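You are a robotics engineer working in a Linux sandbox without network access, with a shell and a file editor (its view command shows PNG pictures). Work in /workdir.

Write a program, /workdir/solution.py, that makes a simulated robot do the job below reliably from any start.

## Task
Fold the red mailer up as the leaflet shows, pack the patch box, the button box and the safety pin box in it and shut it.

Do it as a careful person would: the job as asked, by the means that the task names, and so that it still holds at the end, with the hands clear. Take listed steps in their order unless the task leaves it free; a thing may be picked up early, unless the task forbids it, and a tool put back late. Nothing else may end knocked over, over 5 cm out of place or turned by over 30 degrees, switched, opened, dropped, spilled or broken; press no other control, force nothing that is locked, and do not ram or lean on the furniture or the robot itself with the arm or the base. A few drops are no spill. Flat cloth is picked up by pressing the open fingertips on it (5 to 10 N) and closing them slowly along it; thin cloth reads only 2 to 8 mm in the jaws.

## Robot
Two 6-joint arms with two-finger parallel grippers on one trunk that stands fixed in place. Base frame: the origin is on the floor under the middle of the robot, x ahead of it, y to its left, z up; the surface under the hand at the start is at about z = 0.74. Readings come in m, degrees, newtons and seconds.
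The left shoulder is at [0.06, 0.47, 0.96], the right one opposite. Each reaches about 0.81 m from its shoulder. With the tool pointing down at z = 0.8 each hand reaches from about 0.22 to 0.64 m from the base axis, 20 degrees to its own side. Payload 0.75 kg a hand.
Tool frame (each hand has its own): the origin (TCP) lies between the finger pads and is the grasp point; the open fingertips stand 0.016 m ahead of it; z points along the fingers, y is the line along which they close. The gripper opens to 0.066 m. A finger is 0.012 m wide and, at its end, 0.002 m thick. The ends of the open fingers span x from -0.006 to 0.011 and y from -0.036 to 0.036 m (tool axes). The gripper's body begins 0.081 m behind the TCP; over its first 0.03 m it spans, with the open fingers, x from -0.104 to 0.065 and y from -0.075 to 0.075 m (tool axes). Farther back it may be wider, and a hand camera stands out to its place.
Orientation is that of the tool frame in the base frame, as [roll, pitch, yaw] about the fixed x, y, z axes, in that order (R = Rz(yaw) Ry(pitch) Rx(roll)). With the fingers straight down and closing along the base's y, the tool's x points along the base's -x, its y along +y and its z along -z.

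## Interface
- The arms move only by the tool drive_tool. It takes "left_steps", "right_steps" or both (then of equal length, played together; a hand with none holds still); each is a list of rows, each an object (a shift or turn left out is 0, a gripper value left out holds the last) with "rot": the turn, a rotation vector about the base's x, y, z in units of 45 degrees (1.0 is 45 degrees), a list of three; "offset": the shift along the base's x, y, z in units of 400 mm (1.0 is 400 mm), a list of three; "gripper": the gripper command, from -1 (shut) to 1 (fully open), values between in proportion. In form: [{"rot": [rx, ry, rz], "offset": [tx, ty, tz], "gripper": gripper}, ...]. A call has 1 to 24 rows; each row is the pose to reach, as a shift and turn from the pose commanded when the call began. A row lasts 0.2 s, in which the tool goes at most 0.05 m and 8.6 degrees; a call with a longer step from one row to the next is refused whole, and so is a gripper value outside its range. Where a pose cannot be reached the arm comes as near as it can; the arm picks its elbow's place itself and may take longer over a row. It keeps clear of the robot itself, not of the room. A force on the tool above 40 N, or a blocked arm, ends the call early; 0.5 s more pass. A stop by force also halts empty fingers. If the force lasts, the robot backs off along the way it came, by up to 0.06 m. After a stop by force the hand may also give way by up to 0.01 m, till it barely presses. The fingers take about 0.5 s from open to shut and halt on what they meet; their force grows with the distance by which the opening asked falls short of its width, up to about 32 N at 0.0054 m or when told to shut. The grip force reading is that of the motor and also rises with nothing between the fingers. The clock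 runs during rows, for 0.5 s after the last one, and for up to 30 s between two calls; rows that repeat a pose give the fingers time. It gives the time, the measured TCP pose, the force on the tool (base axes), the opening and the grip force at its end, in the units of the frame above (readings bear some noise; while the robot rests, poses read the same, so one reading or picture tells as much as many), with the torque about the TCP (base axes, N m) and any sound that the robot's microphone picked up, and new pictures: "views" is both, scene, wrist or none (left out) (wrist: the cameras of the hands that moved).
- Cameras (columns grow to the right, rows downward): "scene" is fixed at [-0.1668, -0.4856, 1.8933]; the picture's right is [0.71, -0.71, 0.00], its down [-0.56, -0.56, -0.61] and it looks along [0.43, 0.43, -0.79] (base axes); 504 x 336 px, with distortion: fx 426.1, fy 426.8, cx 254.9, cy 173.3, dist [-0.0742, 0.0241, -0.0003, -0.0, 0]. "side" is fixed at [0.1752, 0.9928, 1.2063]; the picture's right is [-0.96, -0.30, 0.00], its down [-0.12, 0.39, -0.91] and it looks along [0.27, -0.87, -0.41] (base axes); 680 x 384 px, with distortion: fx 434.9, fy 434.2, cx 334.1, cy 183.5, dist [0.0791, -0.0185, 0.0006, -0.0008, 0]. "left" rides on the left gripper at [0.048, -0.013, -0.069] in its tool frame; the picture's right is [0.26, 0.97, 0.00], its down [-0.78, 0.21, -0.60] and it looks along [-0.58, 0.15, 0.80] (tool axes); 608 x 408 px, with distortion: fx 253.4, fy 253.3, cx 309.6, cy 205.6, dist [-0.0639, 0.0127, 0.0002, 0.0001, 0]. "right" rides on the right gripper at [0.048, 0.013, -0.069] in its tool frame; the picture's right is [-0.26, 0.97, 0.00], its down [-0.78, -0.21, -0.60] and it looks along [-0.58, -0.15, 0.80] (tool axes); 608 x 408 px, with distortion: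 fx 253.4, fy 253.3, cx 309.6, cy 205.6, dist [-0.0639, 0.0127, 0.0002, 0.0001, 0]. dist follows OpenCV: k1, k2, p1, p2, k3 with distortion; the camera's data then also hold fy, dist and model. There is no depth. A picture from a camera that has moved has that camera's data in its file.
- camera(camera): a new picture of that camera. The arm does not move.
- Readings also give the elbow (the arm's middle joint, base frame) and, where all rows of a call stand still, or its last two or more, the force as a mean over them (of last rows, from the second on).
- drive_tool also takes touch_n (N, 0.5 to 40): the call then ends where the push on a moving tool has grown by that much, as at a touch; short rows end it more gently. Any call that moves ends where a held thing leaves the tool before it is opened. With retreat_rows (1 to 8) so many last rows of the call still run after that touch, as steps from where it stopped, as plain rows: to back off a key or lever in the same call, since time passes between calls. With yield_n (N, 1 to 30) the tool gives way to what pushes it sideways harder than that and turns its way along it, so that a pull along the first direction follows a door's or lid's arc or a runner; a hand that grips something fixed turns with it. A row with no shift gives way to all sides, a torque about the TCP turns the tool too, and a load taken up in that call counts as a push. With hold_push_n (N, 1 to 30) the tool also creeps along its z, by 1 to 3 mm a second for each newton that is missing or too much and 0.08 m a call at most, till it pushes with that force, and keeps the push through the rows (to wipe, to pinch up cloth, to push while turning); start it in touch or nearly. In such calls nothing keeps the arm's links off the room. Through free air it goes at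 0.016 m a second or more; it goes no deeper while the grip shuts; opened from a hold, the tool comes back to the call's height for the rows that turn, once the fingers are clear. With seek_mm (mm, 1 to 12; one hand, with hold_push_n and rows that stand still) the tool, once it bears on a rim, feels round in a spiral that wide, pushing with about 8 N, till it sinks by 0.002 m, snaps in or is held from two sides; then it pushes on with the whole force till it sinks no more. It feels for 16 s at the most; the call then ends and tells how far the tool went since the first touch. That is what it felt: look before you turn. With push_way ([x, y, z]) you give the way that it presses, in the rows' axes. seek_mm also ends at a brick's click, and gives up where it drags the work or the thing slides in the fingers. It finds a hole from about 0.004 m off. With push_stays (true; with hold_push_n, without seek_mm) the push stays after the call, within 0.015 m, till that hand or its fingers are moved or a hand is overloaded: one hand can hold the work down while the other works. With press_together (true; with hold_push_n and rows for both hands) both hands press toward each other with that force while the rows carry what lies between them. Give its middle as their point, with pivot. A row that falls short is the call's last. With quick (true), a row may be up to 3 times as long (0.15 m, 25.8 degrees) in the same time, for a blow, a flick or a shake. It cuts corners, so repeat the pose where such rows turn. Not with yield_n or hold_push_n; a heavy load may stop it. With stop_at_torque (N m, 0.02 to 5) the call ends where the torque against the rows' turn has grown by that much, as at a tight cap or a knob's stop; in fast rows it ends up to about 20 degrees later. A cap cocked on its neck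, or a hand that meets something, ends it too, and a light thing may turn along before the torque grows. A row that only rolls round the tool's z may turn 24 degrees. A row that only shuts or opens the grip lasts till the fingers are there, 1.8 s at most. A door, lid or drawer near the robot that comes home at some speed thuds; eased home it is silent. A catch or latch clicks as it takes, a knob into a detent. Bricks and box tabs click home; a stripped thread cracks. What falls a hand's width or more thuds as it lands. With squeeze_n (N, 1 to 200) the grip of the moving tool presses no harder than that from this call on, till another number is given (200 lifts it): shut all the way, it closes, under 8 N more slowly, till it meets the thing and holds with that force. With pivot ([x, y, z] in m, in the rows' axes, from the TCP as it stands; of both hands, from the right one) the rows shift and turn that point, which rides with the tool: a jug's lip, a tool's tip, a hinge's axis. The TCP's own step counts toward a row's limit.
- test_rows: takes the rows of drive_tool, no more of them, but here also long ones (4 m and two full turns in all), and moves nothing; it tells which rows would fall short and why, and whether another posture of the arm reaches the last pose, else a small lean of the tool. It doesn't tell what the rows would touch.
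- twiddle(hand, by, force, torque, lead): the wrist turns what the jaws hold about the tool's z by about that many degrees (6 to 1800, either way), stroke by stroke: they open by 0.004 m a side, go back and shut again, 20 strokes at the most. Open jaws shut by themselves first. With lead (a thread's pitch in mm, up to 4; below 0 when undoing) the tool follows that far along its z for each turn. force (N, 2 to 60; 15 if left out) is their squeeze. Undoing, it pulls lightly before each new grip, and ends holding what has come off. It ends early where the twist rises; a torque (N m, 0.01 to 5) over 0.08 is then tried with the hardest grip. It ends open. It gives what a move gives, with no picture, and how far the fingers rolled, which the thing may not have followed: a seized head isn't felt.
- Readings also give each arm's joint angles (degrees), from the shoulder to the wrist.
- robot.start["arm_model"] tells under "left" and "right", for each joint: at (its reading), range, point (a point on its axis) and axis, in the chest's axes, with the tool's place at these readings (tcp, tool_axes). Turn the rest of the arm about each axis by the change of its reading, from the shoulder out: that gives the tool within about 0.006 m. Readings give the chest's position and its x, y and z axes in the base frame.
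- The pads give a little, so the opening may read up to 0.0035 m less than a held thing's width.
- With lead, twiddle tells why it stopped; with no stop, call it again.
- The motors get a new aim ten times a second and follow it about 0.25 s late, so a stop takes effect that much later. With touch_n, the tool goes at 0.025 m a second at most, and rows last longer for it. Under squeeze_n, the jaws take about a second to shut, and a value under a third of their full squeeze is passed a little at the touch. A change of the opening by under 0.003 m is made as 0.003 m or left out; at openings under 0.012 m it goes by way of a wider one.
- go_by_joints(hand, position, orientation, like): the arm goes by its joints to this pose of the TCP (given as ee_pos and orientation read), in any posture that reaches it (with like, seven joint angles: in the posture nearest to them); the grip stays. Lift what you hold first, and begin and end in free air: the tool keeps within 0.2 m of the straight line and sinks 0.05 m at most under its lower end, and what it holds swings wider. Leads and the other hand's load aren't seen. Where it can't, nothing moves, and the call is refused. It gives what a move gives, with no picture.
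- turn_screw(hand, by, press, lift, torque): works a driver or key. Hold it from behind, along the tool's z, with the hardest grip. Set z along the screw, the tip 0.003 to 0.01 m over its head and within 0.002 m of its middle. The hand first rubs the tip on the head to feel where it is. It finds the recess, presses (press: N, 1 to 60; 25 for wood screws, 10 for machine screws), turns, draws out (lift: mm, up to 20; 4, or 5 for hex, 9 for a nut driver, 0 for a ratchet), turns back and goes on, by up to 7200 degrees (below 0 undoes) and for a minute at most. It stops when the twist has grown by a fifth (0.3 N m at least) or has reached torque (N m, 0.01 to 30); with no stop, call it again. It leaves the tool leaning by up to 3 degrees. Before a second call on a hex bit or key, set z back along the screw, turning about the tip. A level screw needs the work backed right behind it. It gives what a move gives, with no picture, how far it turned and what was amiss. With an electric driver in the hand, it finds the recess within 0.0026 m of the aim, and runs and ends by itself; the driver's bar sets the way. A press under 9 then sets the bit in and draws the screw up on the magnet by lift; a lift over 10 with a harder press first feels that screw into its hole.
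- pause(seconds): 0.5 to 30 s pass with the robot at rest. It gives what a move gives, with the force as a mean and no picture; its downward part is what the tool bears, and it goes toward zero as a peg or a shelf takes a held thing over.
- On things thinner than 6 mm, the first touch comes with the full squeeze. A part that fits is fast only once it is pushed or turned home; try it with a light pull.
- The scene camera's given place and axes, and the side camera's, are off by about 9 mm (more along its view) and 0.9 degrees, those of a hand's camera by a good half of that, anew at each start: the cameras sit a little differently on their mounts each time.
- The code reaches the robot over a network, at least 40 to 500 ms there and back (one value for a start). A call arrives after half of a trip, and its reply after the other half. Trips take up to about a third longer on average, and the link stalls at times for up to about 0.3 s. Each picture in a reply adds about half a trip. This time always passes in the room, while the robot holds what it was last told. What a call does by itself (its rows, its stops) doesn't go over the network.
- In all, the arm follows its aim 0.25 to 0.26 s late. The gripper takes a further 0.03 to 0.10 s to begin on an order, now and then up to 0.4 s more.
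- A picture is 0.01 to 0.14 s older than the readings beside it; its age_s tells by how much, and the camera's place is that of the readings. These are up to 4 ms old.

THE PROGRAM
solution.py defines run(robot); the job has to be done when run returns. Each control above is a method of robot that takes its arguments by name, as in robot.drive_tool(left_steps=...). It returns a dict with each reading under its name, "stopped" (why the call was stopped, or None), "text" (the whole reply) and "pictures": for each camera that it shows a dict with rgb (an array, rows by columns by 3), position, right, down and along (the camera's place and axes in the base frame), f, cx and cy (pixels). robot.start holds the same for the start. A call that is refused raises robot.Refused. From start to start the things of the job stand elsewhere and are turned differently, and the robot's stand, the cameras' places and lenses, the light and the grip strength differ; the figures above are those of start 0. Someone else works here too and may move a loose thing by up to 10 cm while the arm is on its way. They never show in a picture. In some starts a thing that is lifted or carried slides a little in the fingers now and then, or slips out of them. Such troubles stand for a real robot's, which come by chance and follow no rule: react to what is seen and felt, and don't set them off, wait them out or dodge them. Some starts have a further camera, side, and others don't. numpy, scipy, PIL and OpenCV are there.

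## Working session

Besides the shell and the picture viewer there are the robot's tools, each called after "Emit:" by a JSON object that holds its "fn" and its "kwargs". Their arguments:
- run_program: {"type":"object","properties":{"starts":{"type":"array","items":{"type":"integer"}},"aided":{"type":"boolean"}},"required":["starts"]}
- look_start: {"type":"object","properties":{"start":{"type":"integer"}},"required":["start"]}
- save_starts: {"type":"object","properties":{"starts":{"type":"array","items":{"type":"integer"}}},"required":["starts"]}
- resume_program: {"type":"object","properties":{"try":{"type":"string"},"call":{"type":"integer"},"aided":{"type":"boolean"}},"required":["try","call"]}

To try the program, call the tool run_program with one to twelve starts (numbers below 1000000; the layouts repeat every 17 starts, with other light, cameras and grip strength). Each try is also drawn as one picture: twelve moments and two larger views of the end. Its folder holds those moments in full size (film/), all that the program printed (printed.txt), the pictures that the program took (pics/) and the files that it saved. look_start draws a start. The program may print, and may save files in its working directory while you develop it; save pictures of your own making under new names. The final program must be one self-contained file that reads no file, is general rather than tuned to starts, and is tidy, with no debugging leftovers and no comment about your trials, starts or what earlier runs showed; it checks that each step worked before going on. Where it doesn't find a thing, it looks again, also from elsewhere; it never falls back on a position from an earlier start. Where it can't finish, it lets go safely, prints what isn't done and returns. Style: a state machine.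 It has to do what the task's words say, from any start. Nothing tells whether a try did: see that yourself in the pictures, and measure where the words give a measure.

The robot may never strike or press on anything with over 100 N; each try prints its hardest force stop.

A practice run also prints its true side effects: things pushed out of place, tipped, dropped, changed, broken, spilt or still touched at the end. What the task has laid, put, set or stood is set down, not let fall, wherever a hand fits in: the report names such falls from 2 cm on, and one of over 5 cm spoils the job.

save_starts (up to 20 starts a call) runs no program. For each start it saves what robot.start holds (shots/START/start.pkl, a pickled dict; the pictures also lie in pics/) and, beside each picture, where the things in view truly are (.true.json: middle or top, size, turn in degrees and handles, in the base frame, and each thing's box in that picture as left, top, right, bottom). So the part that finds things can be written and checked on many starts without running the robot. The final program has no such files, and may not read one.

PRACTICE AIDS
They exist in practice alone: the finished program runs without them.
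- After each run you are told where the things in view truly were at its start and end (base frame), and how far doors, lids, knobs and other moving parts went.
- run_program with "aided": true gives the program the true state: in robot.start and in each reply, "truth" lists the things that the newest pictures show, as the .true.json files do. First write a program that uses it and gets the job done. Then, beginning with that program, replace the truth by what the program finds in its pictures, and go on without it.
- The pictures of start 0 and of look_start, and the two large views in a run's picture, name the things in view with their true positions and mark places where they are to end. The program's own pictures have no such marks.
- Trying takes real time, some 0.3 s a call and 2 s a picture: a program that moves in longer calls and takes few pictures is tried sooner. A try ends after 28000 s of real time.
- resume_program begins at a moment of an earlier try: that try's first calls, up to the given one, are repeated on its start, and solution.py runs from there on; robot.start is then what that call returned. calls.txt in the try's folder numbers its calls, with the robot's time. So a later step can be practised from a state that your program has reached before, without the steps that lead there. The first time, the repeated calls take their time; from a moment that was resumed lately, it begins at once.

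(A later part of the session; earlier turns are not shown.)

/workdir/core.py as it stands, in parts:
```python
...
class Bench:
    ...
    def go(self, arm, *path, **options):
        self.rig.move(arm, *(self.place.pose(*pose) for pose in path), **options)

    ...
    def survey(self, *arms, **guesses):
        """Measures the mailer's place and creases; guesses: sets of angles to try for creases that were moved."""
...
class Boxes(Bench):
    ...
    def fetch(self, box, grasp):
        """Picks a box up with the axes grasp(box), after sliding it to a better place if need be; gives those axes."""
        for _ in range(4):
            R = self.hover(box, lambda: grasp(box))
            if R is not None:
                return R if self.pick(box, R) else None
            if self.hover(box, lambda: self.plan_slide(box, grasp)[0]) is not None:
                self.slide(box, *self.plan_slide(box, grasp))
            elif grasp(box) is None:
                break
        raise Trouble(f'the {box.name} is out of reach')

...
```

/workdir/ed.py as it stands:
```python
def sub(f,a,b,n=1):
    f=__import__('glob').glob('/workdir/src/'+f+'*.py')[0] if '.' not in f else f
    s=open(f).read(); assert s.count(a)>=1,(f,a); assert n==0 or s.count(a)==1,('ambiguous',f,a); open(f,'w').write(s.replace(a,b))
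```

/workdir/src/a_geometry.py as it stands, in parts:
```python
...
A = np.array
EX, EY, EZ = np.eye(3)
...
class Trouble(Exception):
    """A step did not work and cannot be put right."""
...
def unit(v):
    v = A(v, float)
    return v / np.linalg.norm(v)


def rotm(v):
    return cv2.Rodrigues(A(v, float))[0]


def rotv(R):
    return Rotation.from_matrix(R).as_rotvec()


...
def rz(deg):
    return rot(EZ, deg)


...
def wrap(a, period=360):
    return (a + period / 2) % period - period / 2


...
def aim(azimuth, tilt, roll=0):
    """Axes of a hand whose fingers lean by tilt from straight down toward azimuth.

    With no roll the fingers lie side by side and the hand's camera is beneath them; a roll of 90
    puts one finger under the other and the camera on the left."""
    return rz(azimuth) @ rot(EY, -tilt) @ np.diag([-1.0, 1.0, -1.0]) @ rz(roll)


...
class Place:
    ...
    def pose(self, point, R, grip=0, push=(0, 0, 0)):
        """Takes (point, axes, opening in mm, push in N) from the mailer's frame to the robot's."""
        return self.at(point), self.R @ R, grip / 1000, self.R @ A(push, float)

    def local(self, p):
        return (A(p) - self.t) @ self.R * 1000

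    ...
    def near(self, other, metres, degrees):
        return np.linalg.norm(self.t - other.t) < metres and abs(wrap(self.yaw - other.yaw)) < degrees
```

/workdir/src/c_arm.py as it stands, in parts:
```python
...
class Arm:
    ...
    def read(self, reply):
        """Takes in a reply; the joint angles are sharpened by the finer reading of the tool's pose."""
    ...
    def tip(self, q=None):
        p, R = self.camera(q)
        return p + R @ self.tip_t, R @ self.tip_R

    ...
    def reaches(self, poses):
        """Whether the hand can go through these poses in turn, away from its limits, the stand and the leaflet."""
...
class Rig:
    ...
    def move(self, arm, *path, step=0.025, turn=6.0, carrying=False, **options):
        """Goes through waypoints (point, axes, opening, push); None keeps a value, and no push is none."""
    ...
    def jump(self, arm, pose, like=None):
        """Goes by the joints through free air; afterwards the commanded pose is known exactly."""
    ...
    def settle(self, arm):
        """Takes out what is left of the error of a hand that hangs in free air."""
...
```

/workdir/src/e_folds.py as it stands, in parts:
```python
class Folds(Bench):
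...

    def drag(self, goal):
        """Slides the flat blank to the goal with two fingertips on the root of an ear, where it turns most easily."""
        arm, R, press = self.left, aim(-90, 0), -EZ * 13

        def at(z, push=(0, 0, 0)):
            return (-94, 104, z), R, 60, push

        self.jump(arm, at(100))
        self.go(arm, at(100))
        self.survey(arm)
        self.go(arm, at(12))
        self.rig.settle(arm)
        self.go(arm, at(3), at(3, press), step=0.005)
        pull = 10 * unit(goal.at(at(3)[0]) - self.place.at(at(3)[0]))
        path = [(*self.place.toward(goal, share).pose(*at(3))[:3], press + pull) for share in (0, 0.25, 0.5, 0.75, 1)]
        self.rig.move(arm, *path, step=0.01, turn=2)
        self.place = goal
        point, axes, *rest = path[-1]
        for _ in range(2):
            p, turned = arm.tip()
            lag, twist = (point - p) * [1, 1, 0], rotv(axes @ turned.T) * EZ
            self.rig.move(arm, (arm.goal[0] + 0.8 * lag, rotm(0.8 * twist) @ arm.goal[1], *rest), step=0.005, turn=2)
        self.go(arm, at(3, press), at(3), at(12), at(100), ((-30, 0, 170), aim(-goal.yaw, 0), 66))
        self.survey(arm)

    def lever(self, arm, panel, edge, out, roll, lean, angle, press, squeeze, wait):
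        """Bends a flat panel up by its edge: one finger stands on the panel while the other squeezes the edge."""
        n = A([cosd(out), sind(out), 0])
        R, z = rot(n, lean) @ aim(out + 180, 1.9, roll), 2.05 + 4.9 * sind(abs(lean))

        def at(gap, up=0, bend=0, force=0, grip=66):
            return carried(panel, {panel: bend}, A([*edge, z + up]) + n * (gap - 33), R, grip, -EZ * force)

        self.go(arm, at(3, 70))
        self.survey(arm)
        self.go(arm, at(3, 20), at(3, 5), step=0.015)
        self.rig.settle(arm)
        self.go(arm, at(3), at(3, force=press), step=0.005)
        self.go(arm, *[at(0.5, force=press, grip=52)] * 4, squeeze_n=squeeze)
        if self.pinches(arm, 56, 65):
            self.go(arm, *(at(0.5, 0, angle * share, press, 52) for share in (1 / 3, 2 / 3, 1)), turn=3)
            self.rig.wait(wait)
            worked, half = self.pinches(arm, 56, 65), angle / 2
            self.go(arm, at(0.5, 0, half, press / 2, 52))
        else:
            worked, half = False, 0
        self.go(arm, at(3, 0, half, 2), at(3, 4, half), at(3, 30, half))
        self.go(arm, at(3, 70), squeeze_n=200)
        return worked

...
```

```bash
cd /workdir && python3 - <<'EOF'
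from ed import sub
s=open('src/e_folds.py').read()
i=s.index('    def drag(self, goal):'); j=s.index('    def lever(')
s=s[:i]+'''    def plan_drag(self, goal):
        """The spot from which the blank, trailing behind the fingers, turns most nearly as it should.

        Gives that spot and by how much the hand has to turn farther than the blank."""
        plans, R = [], aim(-90, 0)
        for spot in (A([x, 106, 3]) for x in (-94, -30, 30, 94, 185)):
            poses = [place.pose(spot + EZ * up, R) for place in (self.place, goal) for up in (90, 0)]
            if self.left.reaches(poses) and poses[0][0][0] > 0.28:
                way, lever = self.place.local(goal.at(spot)) - spot, spot - CENTROID
                trailing = math.degrees(np.cross(lever, way)[2] / (lever @ lever + GYRATION ** 2))
                plans.append((spot, wrap(goal.yaw - self.place.yaw) - trailing))
        if not plans:
            raise Trouble('the blank is out of reach')
        spot, missing = min(plans, key=lambda plan: abs(plan[1]))
        return spot, np.clip(0.7 * missing, -10, 10)

    def drag(self, goal):
        """Slides the flat blank toward the goal under two fingertips."""
        arm, R, press = self.left, aim(-90, 0), -EZ * 13
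        spot, extra = self.plan_drag(goal)

        def at(up, push=(0, 0, 0)):
            return spot + EZ * up, R, 60, push

        self.jump(arm, at(95))
        self.go(arm, at(95))
        self.survey(arm)
        self.go(arm, at(9))
        self.rig.settle(arm)
        self.go(arm, at(0), at(0, press), step=0.005)
        start, axes, grip, _ = self.place.pose(*at(0))
        way, turn = goal.at(spot) - start, wrap(goal.yaw - self.place.yaw) + extra
        way, push = 1.08 * way + 0.002 * unit(way), press + 10 * unit(way)
        self.rig.move(arm, (start, axes, grip, push), (start + way, rz(turn) @ axes, grip, push), step=0.01, turn=2)
        for _ in range(2):
            p, turned = arm.tip()
            lag, twist = (start + way - p) * [1, 1, 0], rotv(rz(turn) @ axes @ turned.T) * EZ
            self.rig.move(arm, (arm.goal[0] + 0.8 * lag, rotm(0.8 * twist) @ arm.goal[1], grip, push), step=0.005, turn=2)
        end = start + way, rz(turn) @ axes, grip
        self.rig.move(arm, end, (end[0] + EZ * 0.01, *end[1:]), (end[0] + EZ * 0.1, *end[1:]))
        self.place = goal
        self.go(arm, ((-30, 0, 170), aim(-goal.yaw, 0), 66))
        self.survey(arm)

'''+s[j:]
s='CENTROID, GYRATION = A([55, 0, 3]), 185\n\n\n'+s
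open('src/e_folds.py','w').write(s)
sub('g_','''        for _ in range(4):
            self.drag(self.station)
            if self.place.near(self.station, 0.01, 3.5):
                return True
        return False
''','''        """Slides the blank to where both hands can work on its front and back walls."""
        for slack in (1, 1, 1.1, 1.2, 1.3):
            self.drag(self.station)
            if self.place.near(self.station, 0.009 * slack, 3 * slack):
                return True
        return False
''')
EOF
for s in 2; do echo "== $s"; sed -n '/#7 /,$p' runs/061_start$s/out.txt | cut -c1-150 | sed 's/(the readings.*//; s/survey (0/sv (0/' | head -90; done
```

```text
== 2
[301] t=458 #7 lift the wing
   [312] sv (0.432 0.159 27) err 6.5 -1.1 -0.2 h265/452 v0.9 
   [318] width 60.8
   [320] width 60.0
[323] t=502 #8 fold the back wall
   [330] width 2.0
   [340] sv (0.426 0.157 28) err 5.9 -2.5 -0.2 h448/578 v0.9 back=84/83 lid=9/9
[340] t=561 #9 lift the front edge
   [344] sv (0.426 0.157 28) err 5.8 -3.2 -0.3 h291/396 v1.2 back=83/83 lid=10/11
   [349] width 61.2
   [351] width 60.8
[354] t=590 #10 fold the front wall
   [358] width 7.2
   [366] sv (0.430 0.156 28) err 9.3 -3.4 -1.4 h450/614 v1.0 front=88/89 back=83/82 lid=11/11
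[366] t=630 #11 shift the tray
   [371] width 1.6
   [377] sv (0.370 0.010 0) err 5.9 0.9 -0.2 h400/772 v1.0 front=88/87 back=82/81 lid=11/12
[377] t=653 #12 fold the left front ear
   [393] sv (0.371 0.011 0) err 5.9 1.4 0.0 h295/652 v1.1 front=81/80 back=82/81 lid=11/12 lfe=92/90
[393] t=688 #13 fold the left back ear
   [402] sv (0.371 0.011 0) err 6.7 1.0 0.1 h347/748 v1.1 front=81/80 back=78/76 lid=11/13 lbe=92/90
[402] t=711 #14 fold the right front ear
   [417] sv (0.372 0.013 0) err 6.5 0.7 -0.1 h425/718 v1.0 front=83/82 back=77/76 lid=12/13 rfe=93/92
[417] t=748 #15 fold the right back ear
   [426] sv (0.373 0.014 1) err 6.5 0.9 -0.1 h409/695 v1.0 front=83/82 back=76/75 lid=13/14 rbe=98/96
[426] t=771 #16 lean the lid back
   [428] width 2.0
   [436] sv (0.372 0.013 0) err 5.4 1.0 -0.9 h480/783 v0.9 front=83/82 back=83/83 lid=-8/-8
[436] t=792 #17 right the front wall
   [444] sv (0.373 0.014 0) err 6.0 0.9 -0.0 h447/827 v1.0 front=90/89 back=83/83 lid=-7/-8
[444] t=804 #18 raise the right wall
   [450] sv (0.373 0.013 0) err 5.9 0.8 -0.1 h613/1188 v0.7 front=90/89 back=83/83 lid=-8/-8
   [460] stopped: stopped in row 3 (right hand): the force on the tool passed its limit at 43 N 
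Stopped while trying to raise the right wall: stopped in row 3 (right hand): the force on the tool passed its limit at 43 N 
   FAILED raise the right wall front=86 back=83 lid=-8 lfe=90 lbe=90 lo=6 rfe=92 rbe=96
   [470] sv (0.373 0.015 0) err 6.0 0.1 -0.2 h637/1189 v0.7 front=87/86 back=82/83 lid=-7/-8
   [474] sv (0.373 0.015 0) err 6.0 0.3 -0.2 h635/1188 v0.7 front=87/86 back=82/83 lid=-8/-8 ro=0/0
[474] t=849 #18 raise the right wall
   [478] sv (0.373 0.015 0) err 5.9 0.3 -0.2 h645/1187 v0.7 front=87/86 back=82/83 lid=-7/-8
   [488] stopped: stopped in row 3 (right hand): the force on the tool passed its limit at 40 N 
Stopped while trying to raise the right wall: stopped in row 3 (right hand): the force on the tool passed its limit at 40 N 
   FAILED raise the right wall front=86 back=82 lid=-8 lfe=90 lbe=90 lo=7 rfe=92 rbe=96
   [498] sv (0.373 0.018 0) err 6.4 0.4 -0.0 h638/1189 v0.7 front=87/86 back=81/82 lid=-7/-8
   [502] sv (0.373 0.018 0) err 6.5 0.6 -0.0 h640/1189 v0.7 front=87/86 back=81/82 lid=-8/-8 ro=0/0
[502] t=890 #18 raise the right wall
   [506] sv (0.373 0.018 0) err 6.5 0.6 -0.0 h640/1188 v0.7 front=87/86 back=81/82 lid=-7/-8
   [521] stopped: stopped in row 3 (right hand): the force on the tool passed its limit at 59 N 
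Stopped while trying to raise the right wall: stopped in row 3 (right hand): the force on the tool passed its limit at 59 N 
   FAILED raise the right wall front=86 back=81 lid=-8 lfe=90 lbe=90 lo=6 rfe=92 rbe=96
   [531] sv (0.374 0.020 0) err 6.1 0.5 -0.2 h652/1189 v0.7 front=87/86 back=81/81 lid=-8/-8
   [535] sv (0.374 0.020 0) err 6.1 0.4 -0.2 h656/1188 v0.7 front=87/86 back=81/81 lid=-8/-8 ro=0/0
[535] t=936 #18 raise the right wall
   [539] sv (0.374 0.020 0) err 6.2 0.8 -0.2 h655/1188 v0.7 front=87/86 back=81/81 lid=-8/-8
   [551] stopped: stopped in row 3 (right hand): the force on the tool passed its limit at 48 N 
Stopped while trying to raise the right wall: stopped in row 3 (right hand): the force on the tool passed its limit at 48 N 
   FAILED raise the right wall front=86 back=80 lid=-8 lfe=90 lbe=90 lo=6 rfe=92 rbe=96
Gave up: could not raise the right wall. Not done: raise the right wall, roll the right wall, lock the right wall, raise the left wall, roll the left 
real time 1282 s
```

```bash
cd /workdir; ls; wc -l src/*; cat mk.sh
```

```text
__pycache__
b.sh
bias.py
bl.py
body.py
body_keep.py
cal.py
chk.py
core.py
cq.py
dev.py
dev2.py
dg.py
dry.py
dry.sh
dry1.py
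dryf.py
ds.py
ed.py
exp_cal.py
exp_job.py
gf.py
keep_front.py
kin.py
lab.py
lg.py
lib0.py
mk.sh
mock.py
mont.py
o.sh
old
pics
pin.py
probe.py
runs
sheet.py
shots
solution.py
src
start0
t1.py
t10.py
t11.py
t12.py
t2.py
t3.py
t4.py
t5.py
t6.py
t7.py
t8.py
t9.py
tb.py
tb2.py
tb3.py
tq.py
up.py
v
vis.py
  163 src/a_geometry.py
  211 src/b1_vision.py
  255 src/b2_models.py
  337 src/c_arm.py
  228 src/d_bench.py
  448 src/e_folds.py
  318 src/f_boxes.py
   91 src/g_job.py
 2051 total
#!/bin/bash
# mk.sh [run call [state]] : dev build (STOP env = state name at which to stop); mk.sh final : the real program
cd /workdir; for f in src/*.py; do cat $f; echo; echo; done | sed -e :a -e '/^\n*$/{$d;N;ba' -e '}' | cat -s | python3 -c "
import sys,re
s=sys.stdin.read(); s=re.sub(r'\n\n(def |class )',r'\n\n\n\1',s); s=re.sub(r'(\n +\S[^\n]*\n)\n([A-Z_]+[A-Z_, ]* = )',r'\1\n\n\2',s); sys.stdout.write(s)" > core.py
if [ "$1" = final ]; then cp core.py solution.py; else
R=None; [ -n "$1" ] && R="('$1',$2)"
{ cat core.py; echo "RESUME=$R; START=${3:-None}; STOP='$STOP'"; cat dev2.py; [ -f extra.py ] && cat extra.py; } > solution.py; fi
python3 -c "import solution"
```

```bash
cd /workdir; cat src/a_* src/c_*
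```

```text
"""Folds a roll-end mailer, packs three small boxes into it and shuts it.

Lengths are in metres and angles in degrees, except in the mailer's own frame, which is in
millimetres: X from the front wall toward the lid, Y to the left, Z up from the table.
"""
import collections
import copy
import itertools
import math
import re

import cv2
import numpy as np
from scipy.optimize import least_squares
from scipy.spatial.transform import Rotation

A = np.array
EX, EY, EZ = np.eye(3)
TABLE = 0.74
CARD = 0.003
CELL = 0.004
GRID = np.stack(np.meshgrid(np.arange(0.15, 0.9, CELL), np.arange(-0.6, 0.8, CELL), indexing='ij'), -1)
CELLS = np.dstack([GRID, np.full(GRID.shape[:2], TABLE)])


class Trouble(Exception):
    """A step did not work and cannot be put right."""


class Stopped(Exception):
    """A move of this arm ended early."""

    def __init__(self, arm, why):
        super().__init__(why)
        self.arm = arm


def unit(v):
    v = A(v, float)
    return v / np.linalg.norm(v)


def rotm(v):
    return cv2.Rodrigues(A(v, float))[0]


def rotv(R):
    return Rotation.from_matrix(R).as_rotvec()


def rot(axis, deg):
    return rotm(unit(axis) * math.radians(deg))


def rz(deg):
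    return rot(EZ, deg)


def cosd(a):
    return math.cos(math.radians(a))


def sind(a):
    return math.sin(math.radians(a))


def wrap(a, period=360):
    return (a + period / 2) % period - period / 2


def turn_between(R0, R1):
    return math.degrees(np.linalg.norm(rotv(R1 @ R0.T)))


def aim(azimuth, tilt, roll=0):
    """Axes of a hand whose fingers lean by tilt from straight down toward azimuth.

    With no roll the fingers lie side by side and the hand's camera is beneath them; a roll of 90
    puts one finger under the other and the camera on the left."""
    return rz(azimuth) @ rot(EY, -tilt) @ np.diag([-1.0, 1.0, -1.0]) @ rz(roll)


def arc(cx, cy, r, a0, a1):
    return [(cx + r * cosd(a), cy + r * sind(a)) for a in np.linspace(a0, a1, 5)]


def make_panels():
    """name: (parent, point on the crease, its axis, outline), all as the blank lies flat."""
    panels = {}

    def add(name, parent, pivot, axis, outline):
        poly = A(outline, float) / 1000
        if cv2.contourArea(poly.astype('float32'), True) < 0:
            poly = poly[::-1]
        panels[name] = (parent, A([*pivot, 1.5]) / 1000, A(axis, float), poly)

    add('base', None, (0, 0), EZ, [(-59, -98.3), (59, -98.3), (59, 98.3), (-59, 98.3)])
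    add('front', 'base', (-59, 0), EY,
        [(-59, -95), (-59, 95), (-132, 95)] + arc(-132, 0, 10, 90, -90) + [(-132, -95)])
    add('back', 'base', (59, 0), -EY, [(59, -95), (59, 95), (132.2, 95), (132.2, -95)])
    add('lid', 'back', (132.2, 0), -EY, [(132.2, -87.2), (132.2, 87.2), (247, 87.2), (247, -87.2)])
    add('tuck', 'lid', (247, 0), -EY,
        [(247, -82.3), (247, 82.3)] + arc(294.7, 64.3, 18, 90, 0) + arc(294.7, -64.3, 18, 0, -90))
    ear = [(62, 95), (130, 95), (127.5, 125), (114, 149.8), (62, 149.8)]
    wing = [(134, 87.2), (239.5, 87.2), (217, 151), (183, 151), (170, 142), (159.7, 133),
            (147.7, 119.4), (138.3, 104)]
    for side, s in (('l', 1), ('r', -1)):
        for name, parent, y, k, outline in (
                ('fe', 'front', 95, -1, ear), ('be', 'back', 95, 1, ear), ('w', 'lid', 87.2, 1, wing),
                ('o', 'base', 98.3, 1, [(-60.2, 98.3), (60.2, 98.3), (60.2, 171.3), (-60.2, 171.3)]),
                ('t', side + 'o', 171.3, 1, [(-57, 171.3), (57, 171.3), (57, 178.2), (-57, 178.2)]),
                ('i', side + 't', 178.2, 1, [(-56, 178.2), (56, 178.2), (53.2, 248.5), (-53.2, 248.5)])):
            add(side + name, parent, (0, s * y), s * EX, [(k * u, s * v) for u, v in outline])
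    return panels


PANELS = make_panels()


def panel_frames(angles):
    """name: (R, t), which take a panel from the flat blank to its place at these crease angles."""
    frames = {}
    for name, (parent, pivot, axis, _) in PANELS.items():
        if parent is None:
            frames[name] = (np.eye(3), np.zeros(3))
        else:
            R = rot(axis, angles.get(name, 0.0))
            Rp, tp = frames[parent]
            frames[name] = (Rp @ R, tp + Rp @ (pivot - R @ pivot))
    return frames


def on(panel, point, angles):
    """Where a point of the flat blank comes to lie when it goes with this panel."""
    R, t = panel_frames(angles)[panel]
    return R @ A(point, float) + t * 1000


class Place:
    """Where the mailer's base lies on the table."""

    def __init__(self, x, y, yaw):
        self.x, self.y, self.yaw = x, y, yaw
        self.R, self.t = rz(yaw), A([x, y, TABLE])

    def at(self, *mm):
        return self.t + self.R @ np.ravel(mm) / 1000

    def pose(self, point, R, grip=0, push=(0, 0, 0)):
        """Takes (point, axes, opening in mm, push in N) from the mailer's frame to the robot's."""
        return self.at(point), self.R @ R, grip / 1000, self.R @ A(push, float)

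    def local(self, p):
        return (A(p) - self.t) @ self.R * 1000

    def toward(self, other, share, turn=None):
        return Place(*(self.t + (other.t - self.t) * share)[:2],
                     self.yaw + wrap(other.yaw - self.yaw) * (share if turn is None else turn))

    def near(self, other, metres, degrees):
        return np.linalg.norm(self.t - other.t) < metres and abs(wrap(self.yaw - other.yaw)) < degrees


PLAY = A([0.19, 0.47, 0.42, 0.2, 0.21, 0.22])
PLAY_PER_LOAD = A([0, 0.09, 0, 0, 0, 0])
SAG_PER_LOAD = A([0, 0.205, 0.09, 0.68, 0.38, 0])
GIVE = A([0.44, 0.2, 0.2, 0.7, 0.42, 2.0])
TIP_IN_TOOL = A([0.0033, 0, 0.0162])
UPPER_ARM, FOREARM, HAND = A([0.05955, 0, 0.3]), 0.3, 0.1997
OPEN = 0.066


def flipped(q):
    """The joint angles that give the same pose with the wrist bent the other way."""
    return wrap(q * [1, 1, 1, 1, -1, 1] + [0, 0, 0, 180, 0, 180])


class SceneCamera:
    """The fixed camera and the correction found for its place."""

    side, slack, blur = 'scene', (0.0012, 0.0006), (3e-4, 2e-4)
    doubts = A([0.01] * 3 + [0.015] * 3)

    def __init__(self, start):
        view = View(start['pictures']['scene'])
        self.given = self.t, self.R = view.t, view.R
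        self.sights = []

    def adjust(self, v):
        self.t, self.R = self.given[0] + v[:3], rotm(v[3:]) @ self.given[1]
        return []

    def camera(self, q=None):
        return self.t, self.R


class Arm:
    """One arm: its kinematics, the corrections found for them, its readings and its last command.

    The tip frame has the tool's axes and lies midway between the very ends of the fingers."""

    slack, blur = (0.0007, 0.003), (3e-4, 1e-3)
    doubts = A([0.7, 0.7, 0.8, 2.0, 2.0, 4.0] + [0.002] * 3 + [0.005] * 3 + [0.01] * 3)

    def __init__(self, side, start):
        self.side, self.s = side, 1 if side == 'left' else -1
        model = start['arm_model'][side]
        self.shoulder = A(model['point'][1]) + A(start['chest position']).round(3)
        self.limits = np.delete(A(model['range']), 2, 0)
        self.offsets, self.shift = np.zeros(6), np.zeros(3)
        self.read(start)
        view = View(start['pictures'][side])
        p, R = self.forward(self.q)
        self.lens_R, self.lens_t = R.T @ view.R, R.T @ (view.t - p)
        self.lens_given = self.lens_R, self.lens_t
        self.tip_R, self.tip_t = self.lens_R.T, self.lens_R.T @ (TIP_IN_TOOL - self.lens_t)
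        self.grip, self.push = OPEN, np.zeros(3)
        self.command, self.aim, self.way, self.trim = (p, R), self.q.copy(), np.zeros(6), np.zeros(6)
        self.goal = self.tip()
        self.sights, self.finger_fits = [], []

    def adjust(self, v):
        """Takes these corrections, and gives how badly the fingertips that were seen would then sit on the hand."""
        self.offsets, self.shift = v[:6], v[6:9]
        self.lens_t, self.lens_R = self.lens_given[1] + v[9:12], rotm(v[12:]) @ self.lens_given[0]
        return (self.lens_t + self.lens_R @ self.tip_t - TIP_IN_TOOL) / 0.0005 if self.finger_fits else []

    def chain(self, q):
        R1 = rz(-self.s * q[0])
        R2 = R1 @ rot(EY, q[1])
        R3 = R2 @ rot(EY, q[2])
        R4 = R3 @ rz(-self.s * q[3])
        R = R4 @ rot(EY, q[4]) @ rz(-self.s * q[5])
        elbow = self.shoulder + R2 @ UPPER_ARM
        wrist = elbow + R3[:, 2] * FOREARM
        axes = A([-self.s * EZ, R1[:, 1], R1[:, 1], -self.s * R3[:, 2], R4[:, 1], -self.s * R[:, 2]])
        return A([self.shoulder, self.shoulder, elbow, wrist, wrist, wrist]), axes, wrist + R[:, 2] * HAND, R

    def forward(self, q):
        return self.chain(q)[2:]

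    def jacobian(self, q):
        points, axes, p, _ = self.chain(q)
        return np.vstack([np.cross(axes, p - points).T, axes.T]) * math.radians(1)

    def inverse(self, p, R, like=None):
        """Joint angles for a pose of the tool: with the wrist bent down, or nearest to the angles `like`."""
        w = p - R[:, 2] * HAND - self.shoulder
        a, b, d = np.linalg.norm(UPPER_ARM), FOREARM, np.linalg.norm(w)
        if d > a + b:
            return None
        azimuth = math.degrees(math.atan2(w[1], w[0]))
        upper = math.degrees(math.acos(w[2] / d) - math.acos((a * a + d * d - b * b) / (2 * a * d)))
        bend = 180 - math.degrees(math.acos((a * a + b * b - d * d) / (2 * a * b)))
        kink = math.degrees(math.atan2(UPPER_ARM[0], UPPER_ARM[2]))
        M = (rz(azimuth) @ rot(EY, upper + bend)).T @ R
        wrist = np.degrees([math.atan2(M[1, 2], M[0, 2]), math.acos(np.clip(M[2, 2], -1, 1)),
                            math.atan2(M[2, 1], -M[2, 0])])
        q = A([-self.s * azimuth, upper - kink, bend + kink,
               -self.s * wrist[0], wrist[1], -self.s * wrist[2]])
        if like is None:
            return q
        ways = [like + wrap(v - like) for v in (q, flipped(q))]
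        return min(ways, key=lambda v: abs(v - like).sum())

    def read(self, reply):
        """Takes in a reply; the joint angles are sharpened by the finer reading of the tool's pose."""
        q = np.delete(A(reply[self.side + '_joint angles'], float), 2)
        seen = Rotation.from_euler('xyz', reply[self.side + '_orientation'], degrees=True).as_matrix()
        p, R = self.forward(q)
        weight = np.repeat([1 / 1e-4, 1 / 7e-4], 3)
        J = self.jacobian(q) * weight[:, None]
        miss = np.append(A(reply[self.side + '_ee_pos']) - p, rotv(seen @ R.T)) * weight
        self.q = q + np.linalg.solve(J.T @ J + np.eye(6) / 0.04 ** 2, J.T @ miss)
        self.width, self.squeeze = reply[self.side + '_width'], reply[self.side + '_grip_force']
        self.force = A(reply[self.side + '_contact_force'])

    def camera(self, q=None):
        p, R = self.forward((self.q if q is None else q) + self.offsets)
        return p + self.shift + R @ self.lens_t, R @ self.lens_R

    def tip(self, q=None):
        p, R = self.camera(q)
        return p + R @ self.tip_t, R @ self.tip_R

    def solve(self, p, R, like=None):
        """The joint readings at which the tip frame truly has this pose, or None."""
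        tool = R @ self.tip_R.T @ self.lens_R.T
        q = self.inverse(p - R @ self.tip_R.T @ self.tip_t - tool @ self.lens_t - self.shift, tool, like)
        if q is None:
            return None
        q = q - self.offsets
        return q if np.all(q > self.limits[:, 0] + 2) and np.all(q < self.limits[:, 1] - 1.5) else None

    def loads(self, q):
        """The torques that the arm's own weight puts on its joints."""
        points, axes, p, R = self.chain(q)
        shoulder, elbow, wrist = points[1:4]
        masses = ((0.8, shoulder + (elbow - shoulder) * 0.7), (0.32, elbow + (wrist - elbow) * 0.35),
                  (0.42, elbow + (wrist - elbow) * 0.85), (0.115, wrist + R[:, 2] * 0.045),
                  (0.6, p + R @ A([-0.02, 0, -0.1])))
        return A([sum(axes[j] @ np.cross(c - points[j], -9.81 * m * EZ) for m, c in masses[max(j - 1, 0):])
                  for j in range(6)])

    def give(self, q, push):
        """How far the soft joints must be commanded beyond q for the fingertips to push with this force."""
        points, axes, p, R = self.chain(q)
        return GIVE * (np.cross(axes, p + R @ TIP_IN_TOOL - points) @ push)

    def lead(self, q):
        """The tool pose to command so that the joints, which sag and trail by their friction, come to q.

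        The shoulder of a hand that bears down is always led downward, lest the hand lose its hold."""
        change = q - self.aim
        moves = abs(change) > 0.04
        self.trim = np.where(moves & (change * self.way < 0), 0, self.trim)
        self.way = np.where(moves, np.sign(change), self.way)
        if self.push[2] < -7:
            self.way[1] = 1
        self.aim = np.where(moves, q, self.aim)
        load = self.loads(q)
        return self.forward(q + (PLAY + PLAY_PER_LOAD * abs(load)) * self.way - SAG_PER_LOAD * load + self.trim)

    def halt(self):
        """Notes that the robot has stopped this arm and now commands it to where it is."""
        self.command, self.goal, self.aim = self.forward(self.q), self.tip(), self.q.copy()
        self.push, self.trim = np.zeros(3), np.zeros(6)

    def correct(self):
        """Has the next command take out what the joints of a hand in free air are still short of."""
        q = self.solve(*self.goal, self.aim)
        miss = q - self.q
        off = abs(miss) > 0.07
        self.trim = np.where(off, np.where(miss * self.way > 0, self.trim + miss, 0), self.trim)
        self.way, self.aim = np.where(off, np.sign(miss), self.way), q

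    def reaches(self, poses):
        """Whether the hand can go through these poses in turn, away from its limits, the stand and the leaflet."""
        q = None
        for p, R, *_ in poses:
            q = self.solve(p, R, q)
            if q is None or q[1] > 64 or q[2] < 28 or abs(q[4]) < 12 or abs(q[5]) > 166:
                return False
            x, _, z = (p + HAND_POINTS @ R.T).T
            if np.any((x < 0.2) & (z < 0.845)) or np.any(x > 0.61 + 0.3 * (z - TABLE)):
                return False
        return True

    def find_fingers(self, view):
        """Finds where the fingertips lie before the hand's camera."""
        fit = fit_pose(view, self.tip_R, self.tip_t, lambda eye: finger_edges(self.width), finger_on_light,
                       (40, 25, 12, 6, 3), (0.005, 0.01))
        if fit and fit['hits'] > 55:
            self.finger_fits.append(np.append(fit['t'], rotv(fit['R'] @ self.lens_given[0])))
            usual = np.median(self.finger_fits, 0)
            self.tip_R, self.tip_t = rotm(usual[3:]) @ self.lens_given[0].T, usual[:3]
            self.goal = self.tip(self.aim)


def calibrate(eyes, places):
    """Fits joint offsets, camera mounts and the blank's places to all sights of the flat blank.

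    Gives the places and by how much the sights still disagree."""
    cuts = np.cumsum([len(eye.doubts) for eye in eyes])

    def shifted(x):
        return [Place(p.x + dx / 100, p.y + dy / 100, p.yaw + turn)
                for p, (dx, dy, turn) in zip(places, x[cuts[-1]:].reshape(-1, 3))]

    def misses(x):
        moved, out = shifted(x), [x[:cuts[-1]], x[cuts[-1]:] / 10]
        for eye, v in zip(eyes, np.split(x, cuts)):
            out.append(eye.adjust(v * eye.doubts))
            for q, index, fit, root in eye.sights:
                t, R = eye.camera(q)
                dR = R.T @ moved[index].R @ fit['R'].T
                out.append(root @ np.append(R.T @ (moved[index].t - t) - dR @ fit['t'], rotv(dR)))
        return np.concatenate(out)

    best = least_squares(misses, np.zeros(cuts[-1] + 3 * len(places)), loss='soft_l1', f_scale=2, max_nfev=100)
    return shifted(best.x), math.sqrt(np.mean(misses(best.x)[len(best.x):] ** 2))


def sight(eye, q, view, place, index):
    """Notes how this camera sees the flat blank, for the calibration."""
    fit = fit_blank(view, place)
    if fit:
        spread = np.linalg.inv(fit['info']) * 0.8 ** 2 + np.diag(np.repeat(eye.blur, 3) ** 2)
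        eye.sights.append((q, index, fit, np.linalg.cholesky(np.linalg.inv(spread)).T))
    return fit


def hand_points(gap):
    """Points on the fingers and the body of a hand, in its tip frame."""
    points = [(x, s * (gap * 500 + y), -d) for d in range(0, 98, 6) for s in (1, -1)
              for x in np.linspace(-4.9 - 0.357 * d, 4.9 + 0.205 * d, 5) for y in (0.097 * d, 2.3 + 0.415 * d)]
    for low, high in (((-32, -77, -127), (32, 77, -97)), ((-104, -22, -150), (-30, 22, -97)),
                      ((32, -28, -115), (65, 28, -85))):
        points += itertools.product(*(np.linspace(a, b, (b - a) // 9 + 2) for a, b in zip(low, high)))
    return A(points) / 1000


HAND_POINTS = hand_points(OPEN)


class Rig:
    """Both arms, moved along paths of their true fingertips."""

    def __init__(self, robot):
        self.robot = robot
        self.left, self.right = Arm('left', robot.start), Arm('right', robot.start)
        self.arms = (self.left, self.right)
        self.clicks = 0

    def take(self, reply):
        for arm in self.arms:
            arm.read(reply)
        self.clicks += sum(line.count('click') for line in reply['text'].split('\n') if 'heard' in line)
        return reply

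    def wait(self, seconds):
        self.take(self.robot.pause(seconds=seconds))

    def look(self, *eyes):
        self.wait(0.5)
        views = [View(self.robot.camera(camera=eye.side)['pictures'][eye.side]) for eye in eyes]
        for eye, view in zip(eyes, views):
            (view.t, view.R), view.slack = eye.camera(), eye.slack
        return views

    def move(self, arm, *path, step=0.025, turn=6.0, carrying=False, **options):
        """Goes through waypoints (point, axes, opening, push); None keeps a value, and no push is none."""
        rows, last = [], (*arm.goal, arm.grip, arm.push)
        for leg, point in enumerate(path, 1):
            p0, R0, grip0, push0 = last
            p, R, grip, push = last = [old if new is None else new for new, old in zip((*point, np.zeros(3)), last)]
            count = math.ceil(max(1, np.linalg.norm(p - p0) / step, turn_between(R0, R) / turn,
                                  np.linalg.norm(push - push0) / 6) - 1e-3)
            shares = np.arange(1, count + 1) / count
            if leg == len(path):
                shares = np.append(shares[:-1], 1 - A([0.45, 0.15, 0]) / count)
            for s in shares:
                pose = p0 + (p - p0) * s, rotm(rotv(R @ R0.T) * s) @ R0
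                q = arm.solve(*pose, rows[-1][1] if rows else arm.aim)
                if q is None:
                    raise Stopped(arm, f'the {arm.side} hand cannot reach {pose[0].round(3)}')
                rows.append((pose, q, grip0 + (grip - grip0) * s, push0 + (push - push0) * s))
        first, size = 0, math.ceil(len(rows) / math.ceil(len(rows) / 24))
        while first < len(rows):
            (p0, R0), steps = arm.command, []
            for arm.goal, q, arm.grip, arm.push in rows[first:first + size]:
                arm.command = p, R = self.within_row(arm.command, arm.lead(q + arm.give(q, arm.push)))
                steps.append(dict(offset=((p - p0) / 0.4).tolist(), rot=(rotv(R @ R0.T) / math.radians(45)).tolist(),
                                  gripper=float(np.clip(2 * arm.grip / OPEN - 1, -1, 1))))
            reply = self.take(self.robot.drive_tool(**{arm.side + '_steps': steps}, **options))
            if not reply['stopped'] and 'short by' not in reply['text']:
                first += size
                continue
            row = re.search(r'row (\d+).*held thing', reply['stopped'] or '')
            if carrying or not row:
                arm.halt()
                raise Stopped(arm, reply['stopped'] or f'the {arm.side} hand fell short')
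            self.jump(arm, arm.tip(), arm.q)
            first = min(first + int(row.group(1)), len(rows) - 1)

    @staticmethod
    def within_row(old, new):
        share = min(1, 0.049 / (np.linalg.norm(new[0] - old[0]) + 1e-9),
                    8.5 / (turn_between(old[1], new[1]) + 1e-9))
        return old[0] + (new[0] - old[0]) * share, rotm(rotv(new[1] @ old[1].T) * share) @ old[1]

    def jump(self, arm, pose, like=None):
        """Goes by the joints through free air; afterwards the commanded pose is known exactly."""
        q = arm.solve(*pose[:2], like)
        if q is None:
            raise Stopped(arm, f'the {arm.side} hand cannot reach {pose[0].round(3)}')
        arm.aim, arm.trim = arm.q.copy(), np.zeros(6)
        tool, axes = arm.lead(q)
        try:
            reply = self.take(self.robot.go_by_joints(
                hand=arm.side, position=tool.tolist(), like=np.insert(q, 2, 0).tolist(),
                orientation=Rotation.from_matrix(axes).as_euler('xyz', degrees=True).tolist()))
        except self.robot.Refused as refusal:
            arm.aim = arm.q.copy()
            raise Stopped(arm, str(refusal)) from refusal
        if reply['stopped']:
            arm.halt()
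            raise Stopped(arm, reply['stopped'])
        arm.command, arm.goal, arm.push = (tool, axes), tuple(pose[:2]), np.zeros(3)

    def settle(self, arm):
        """Takes out what is left of the error of a hand that hangs in free air."""
        for allowed in (0.001, 0.001, 0.0012, 0.0015, 0.002, 0.0025):
            p, R = arm.tip()
            if np.linalg.norm(p - arm.goal[0]) < allowed and turn_between(R, arm.goal[1]) < 1.2:
                return
            arm.correct()
            self.move(arm, (None, None, None))
```

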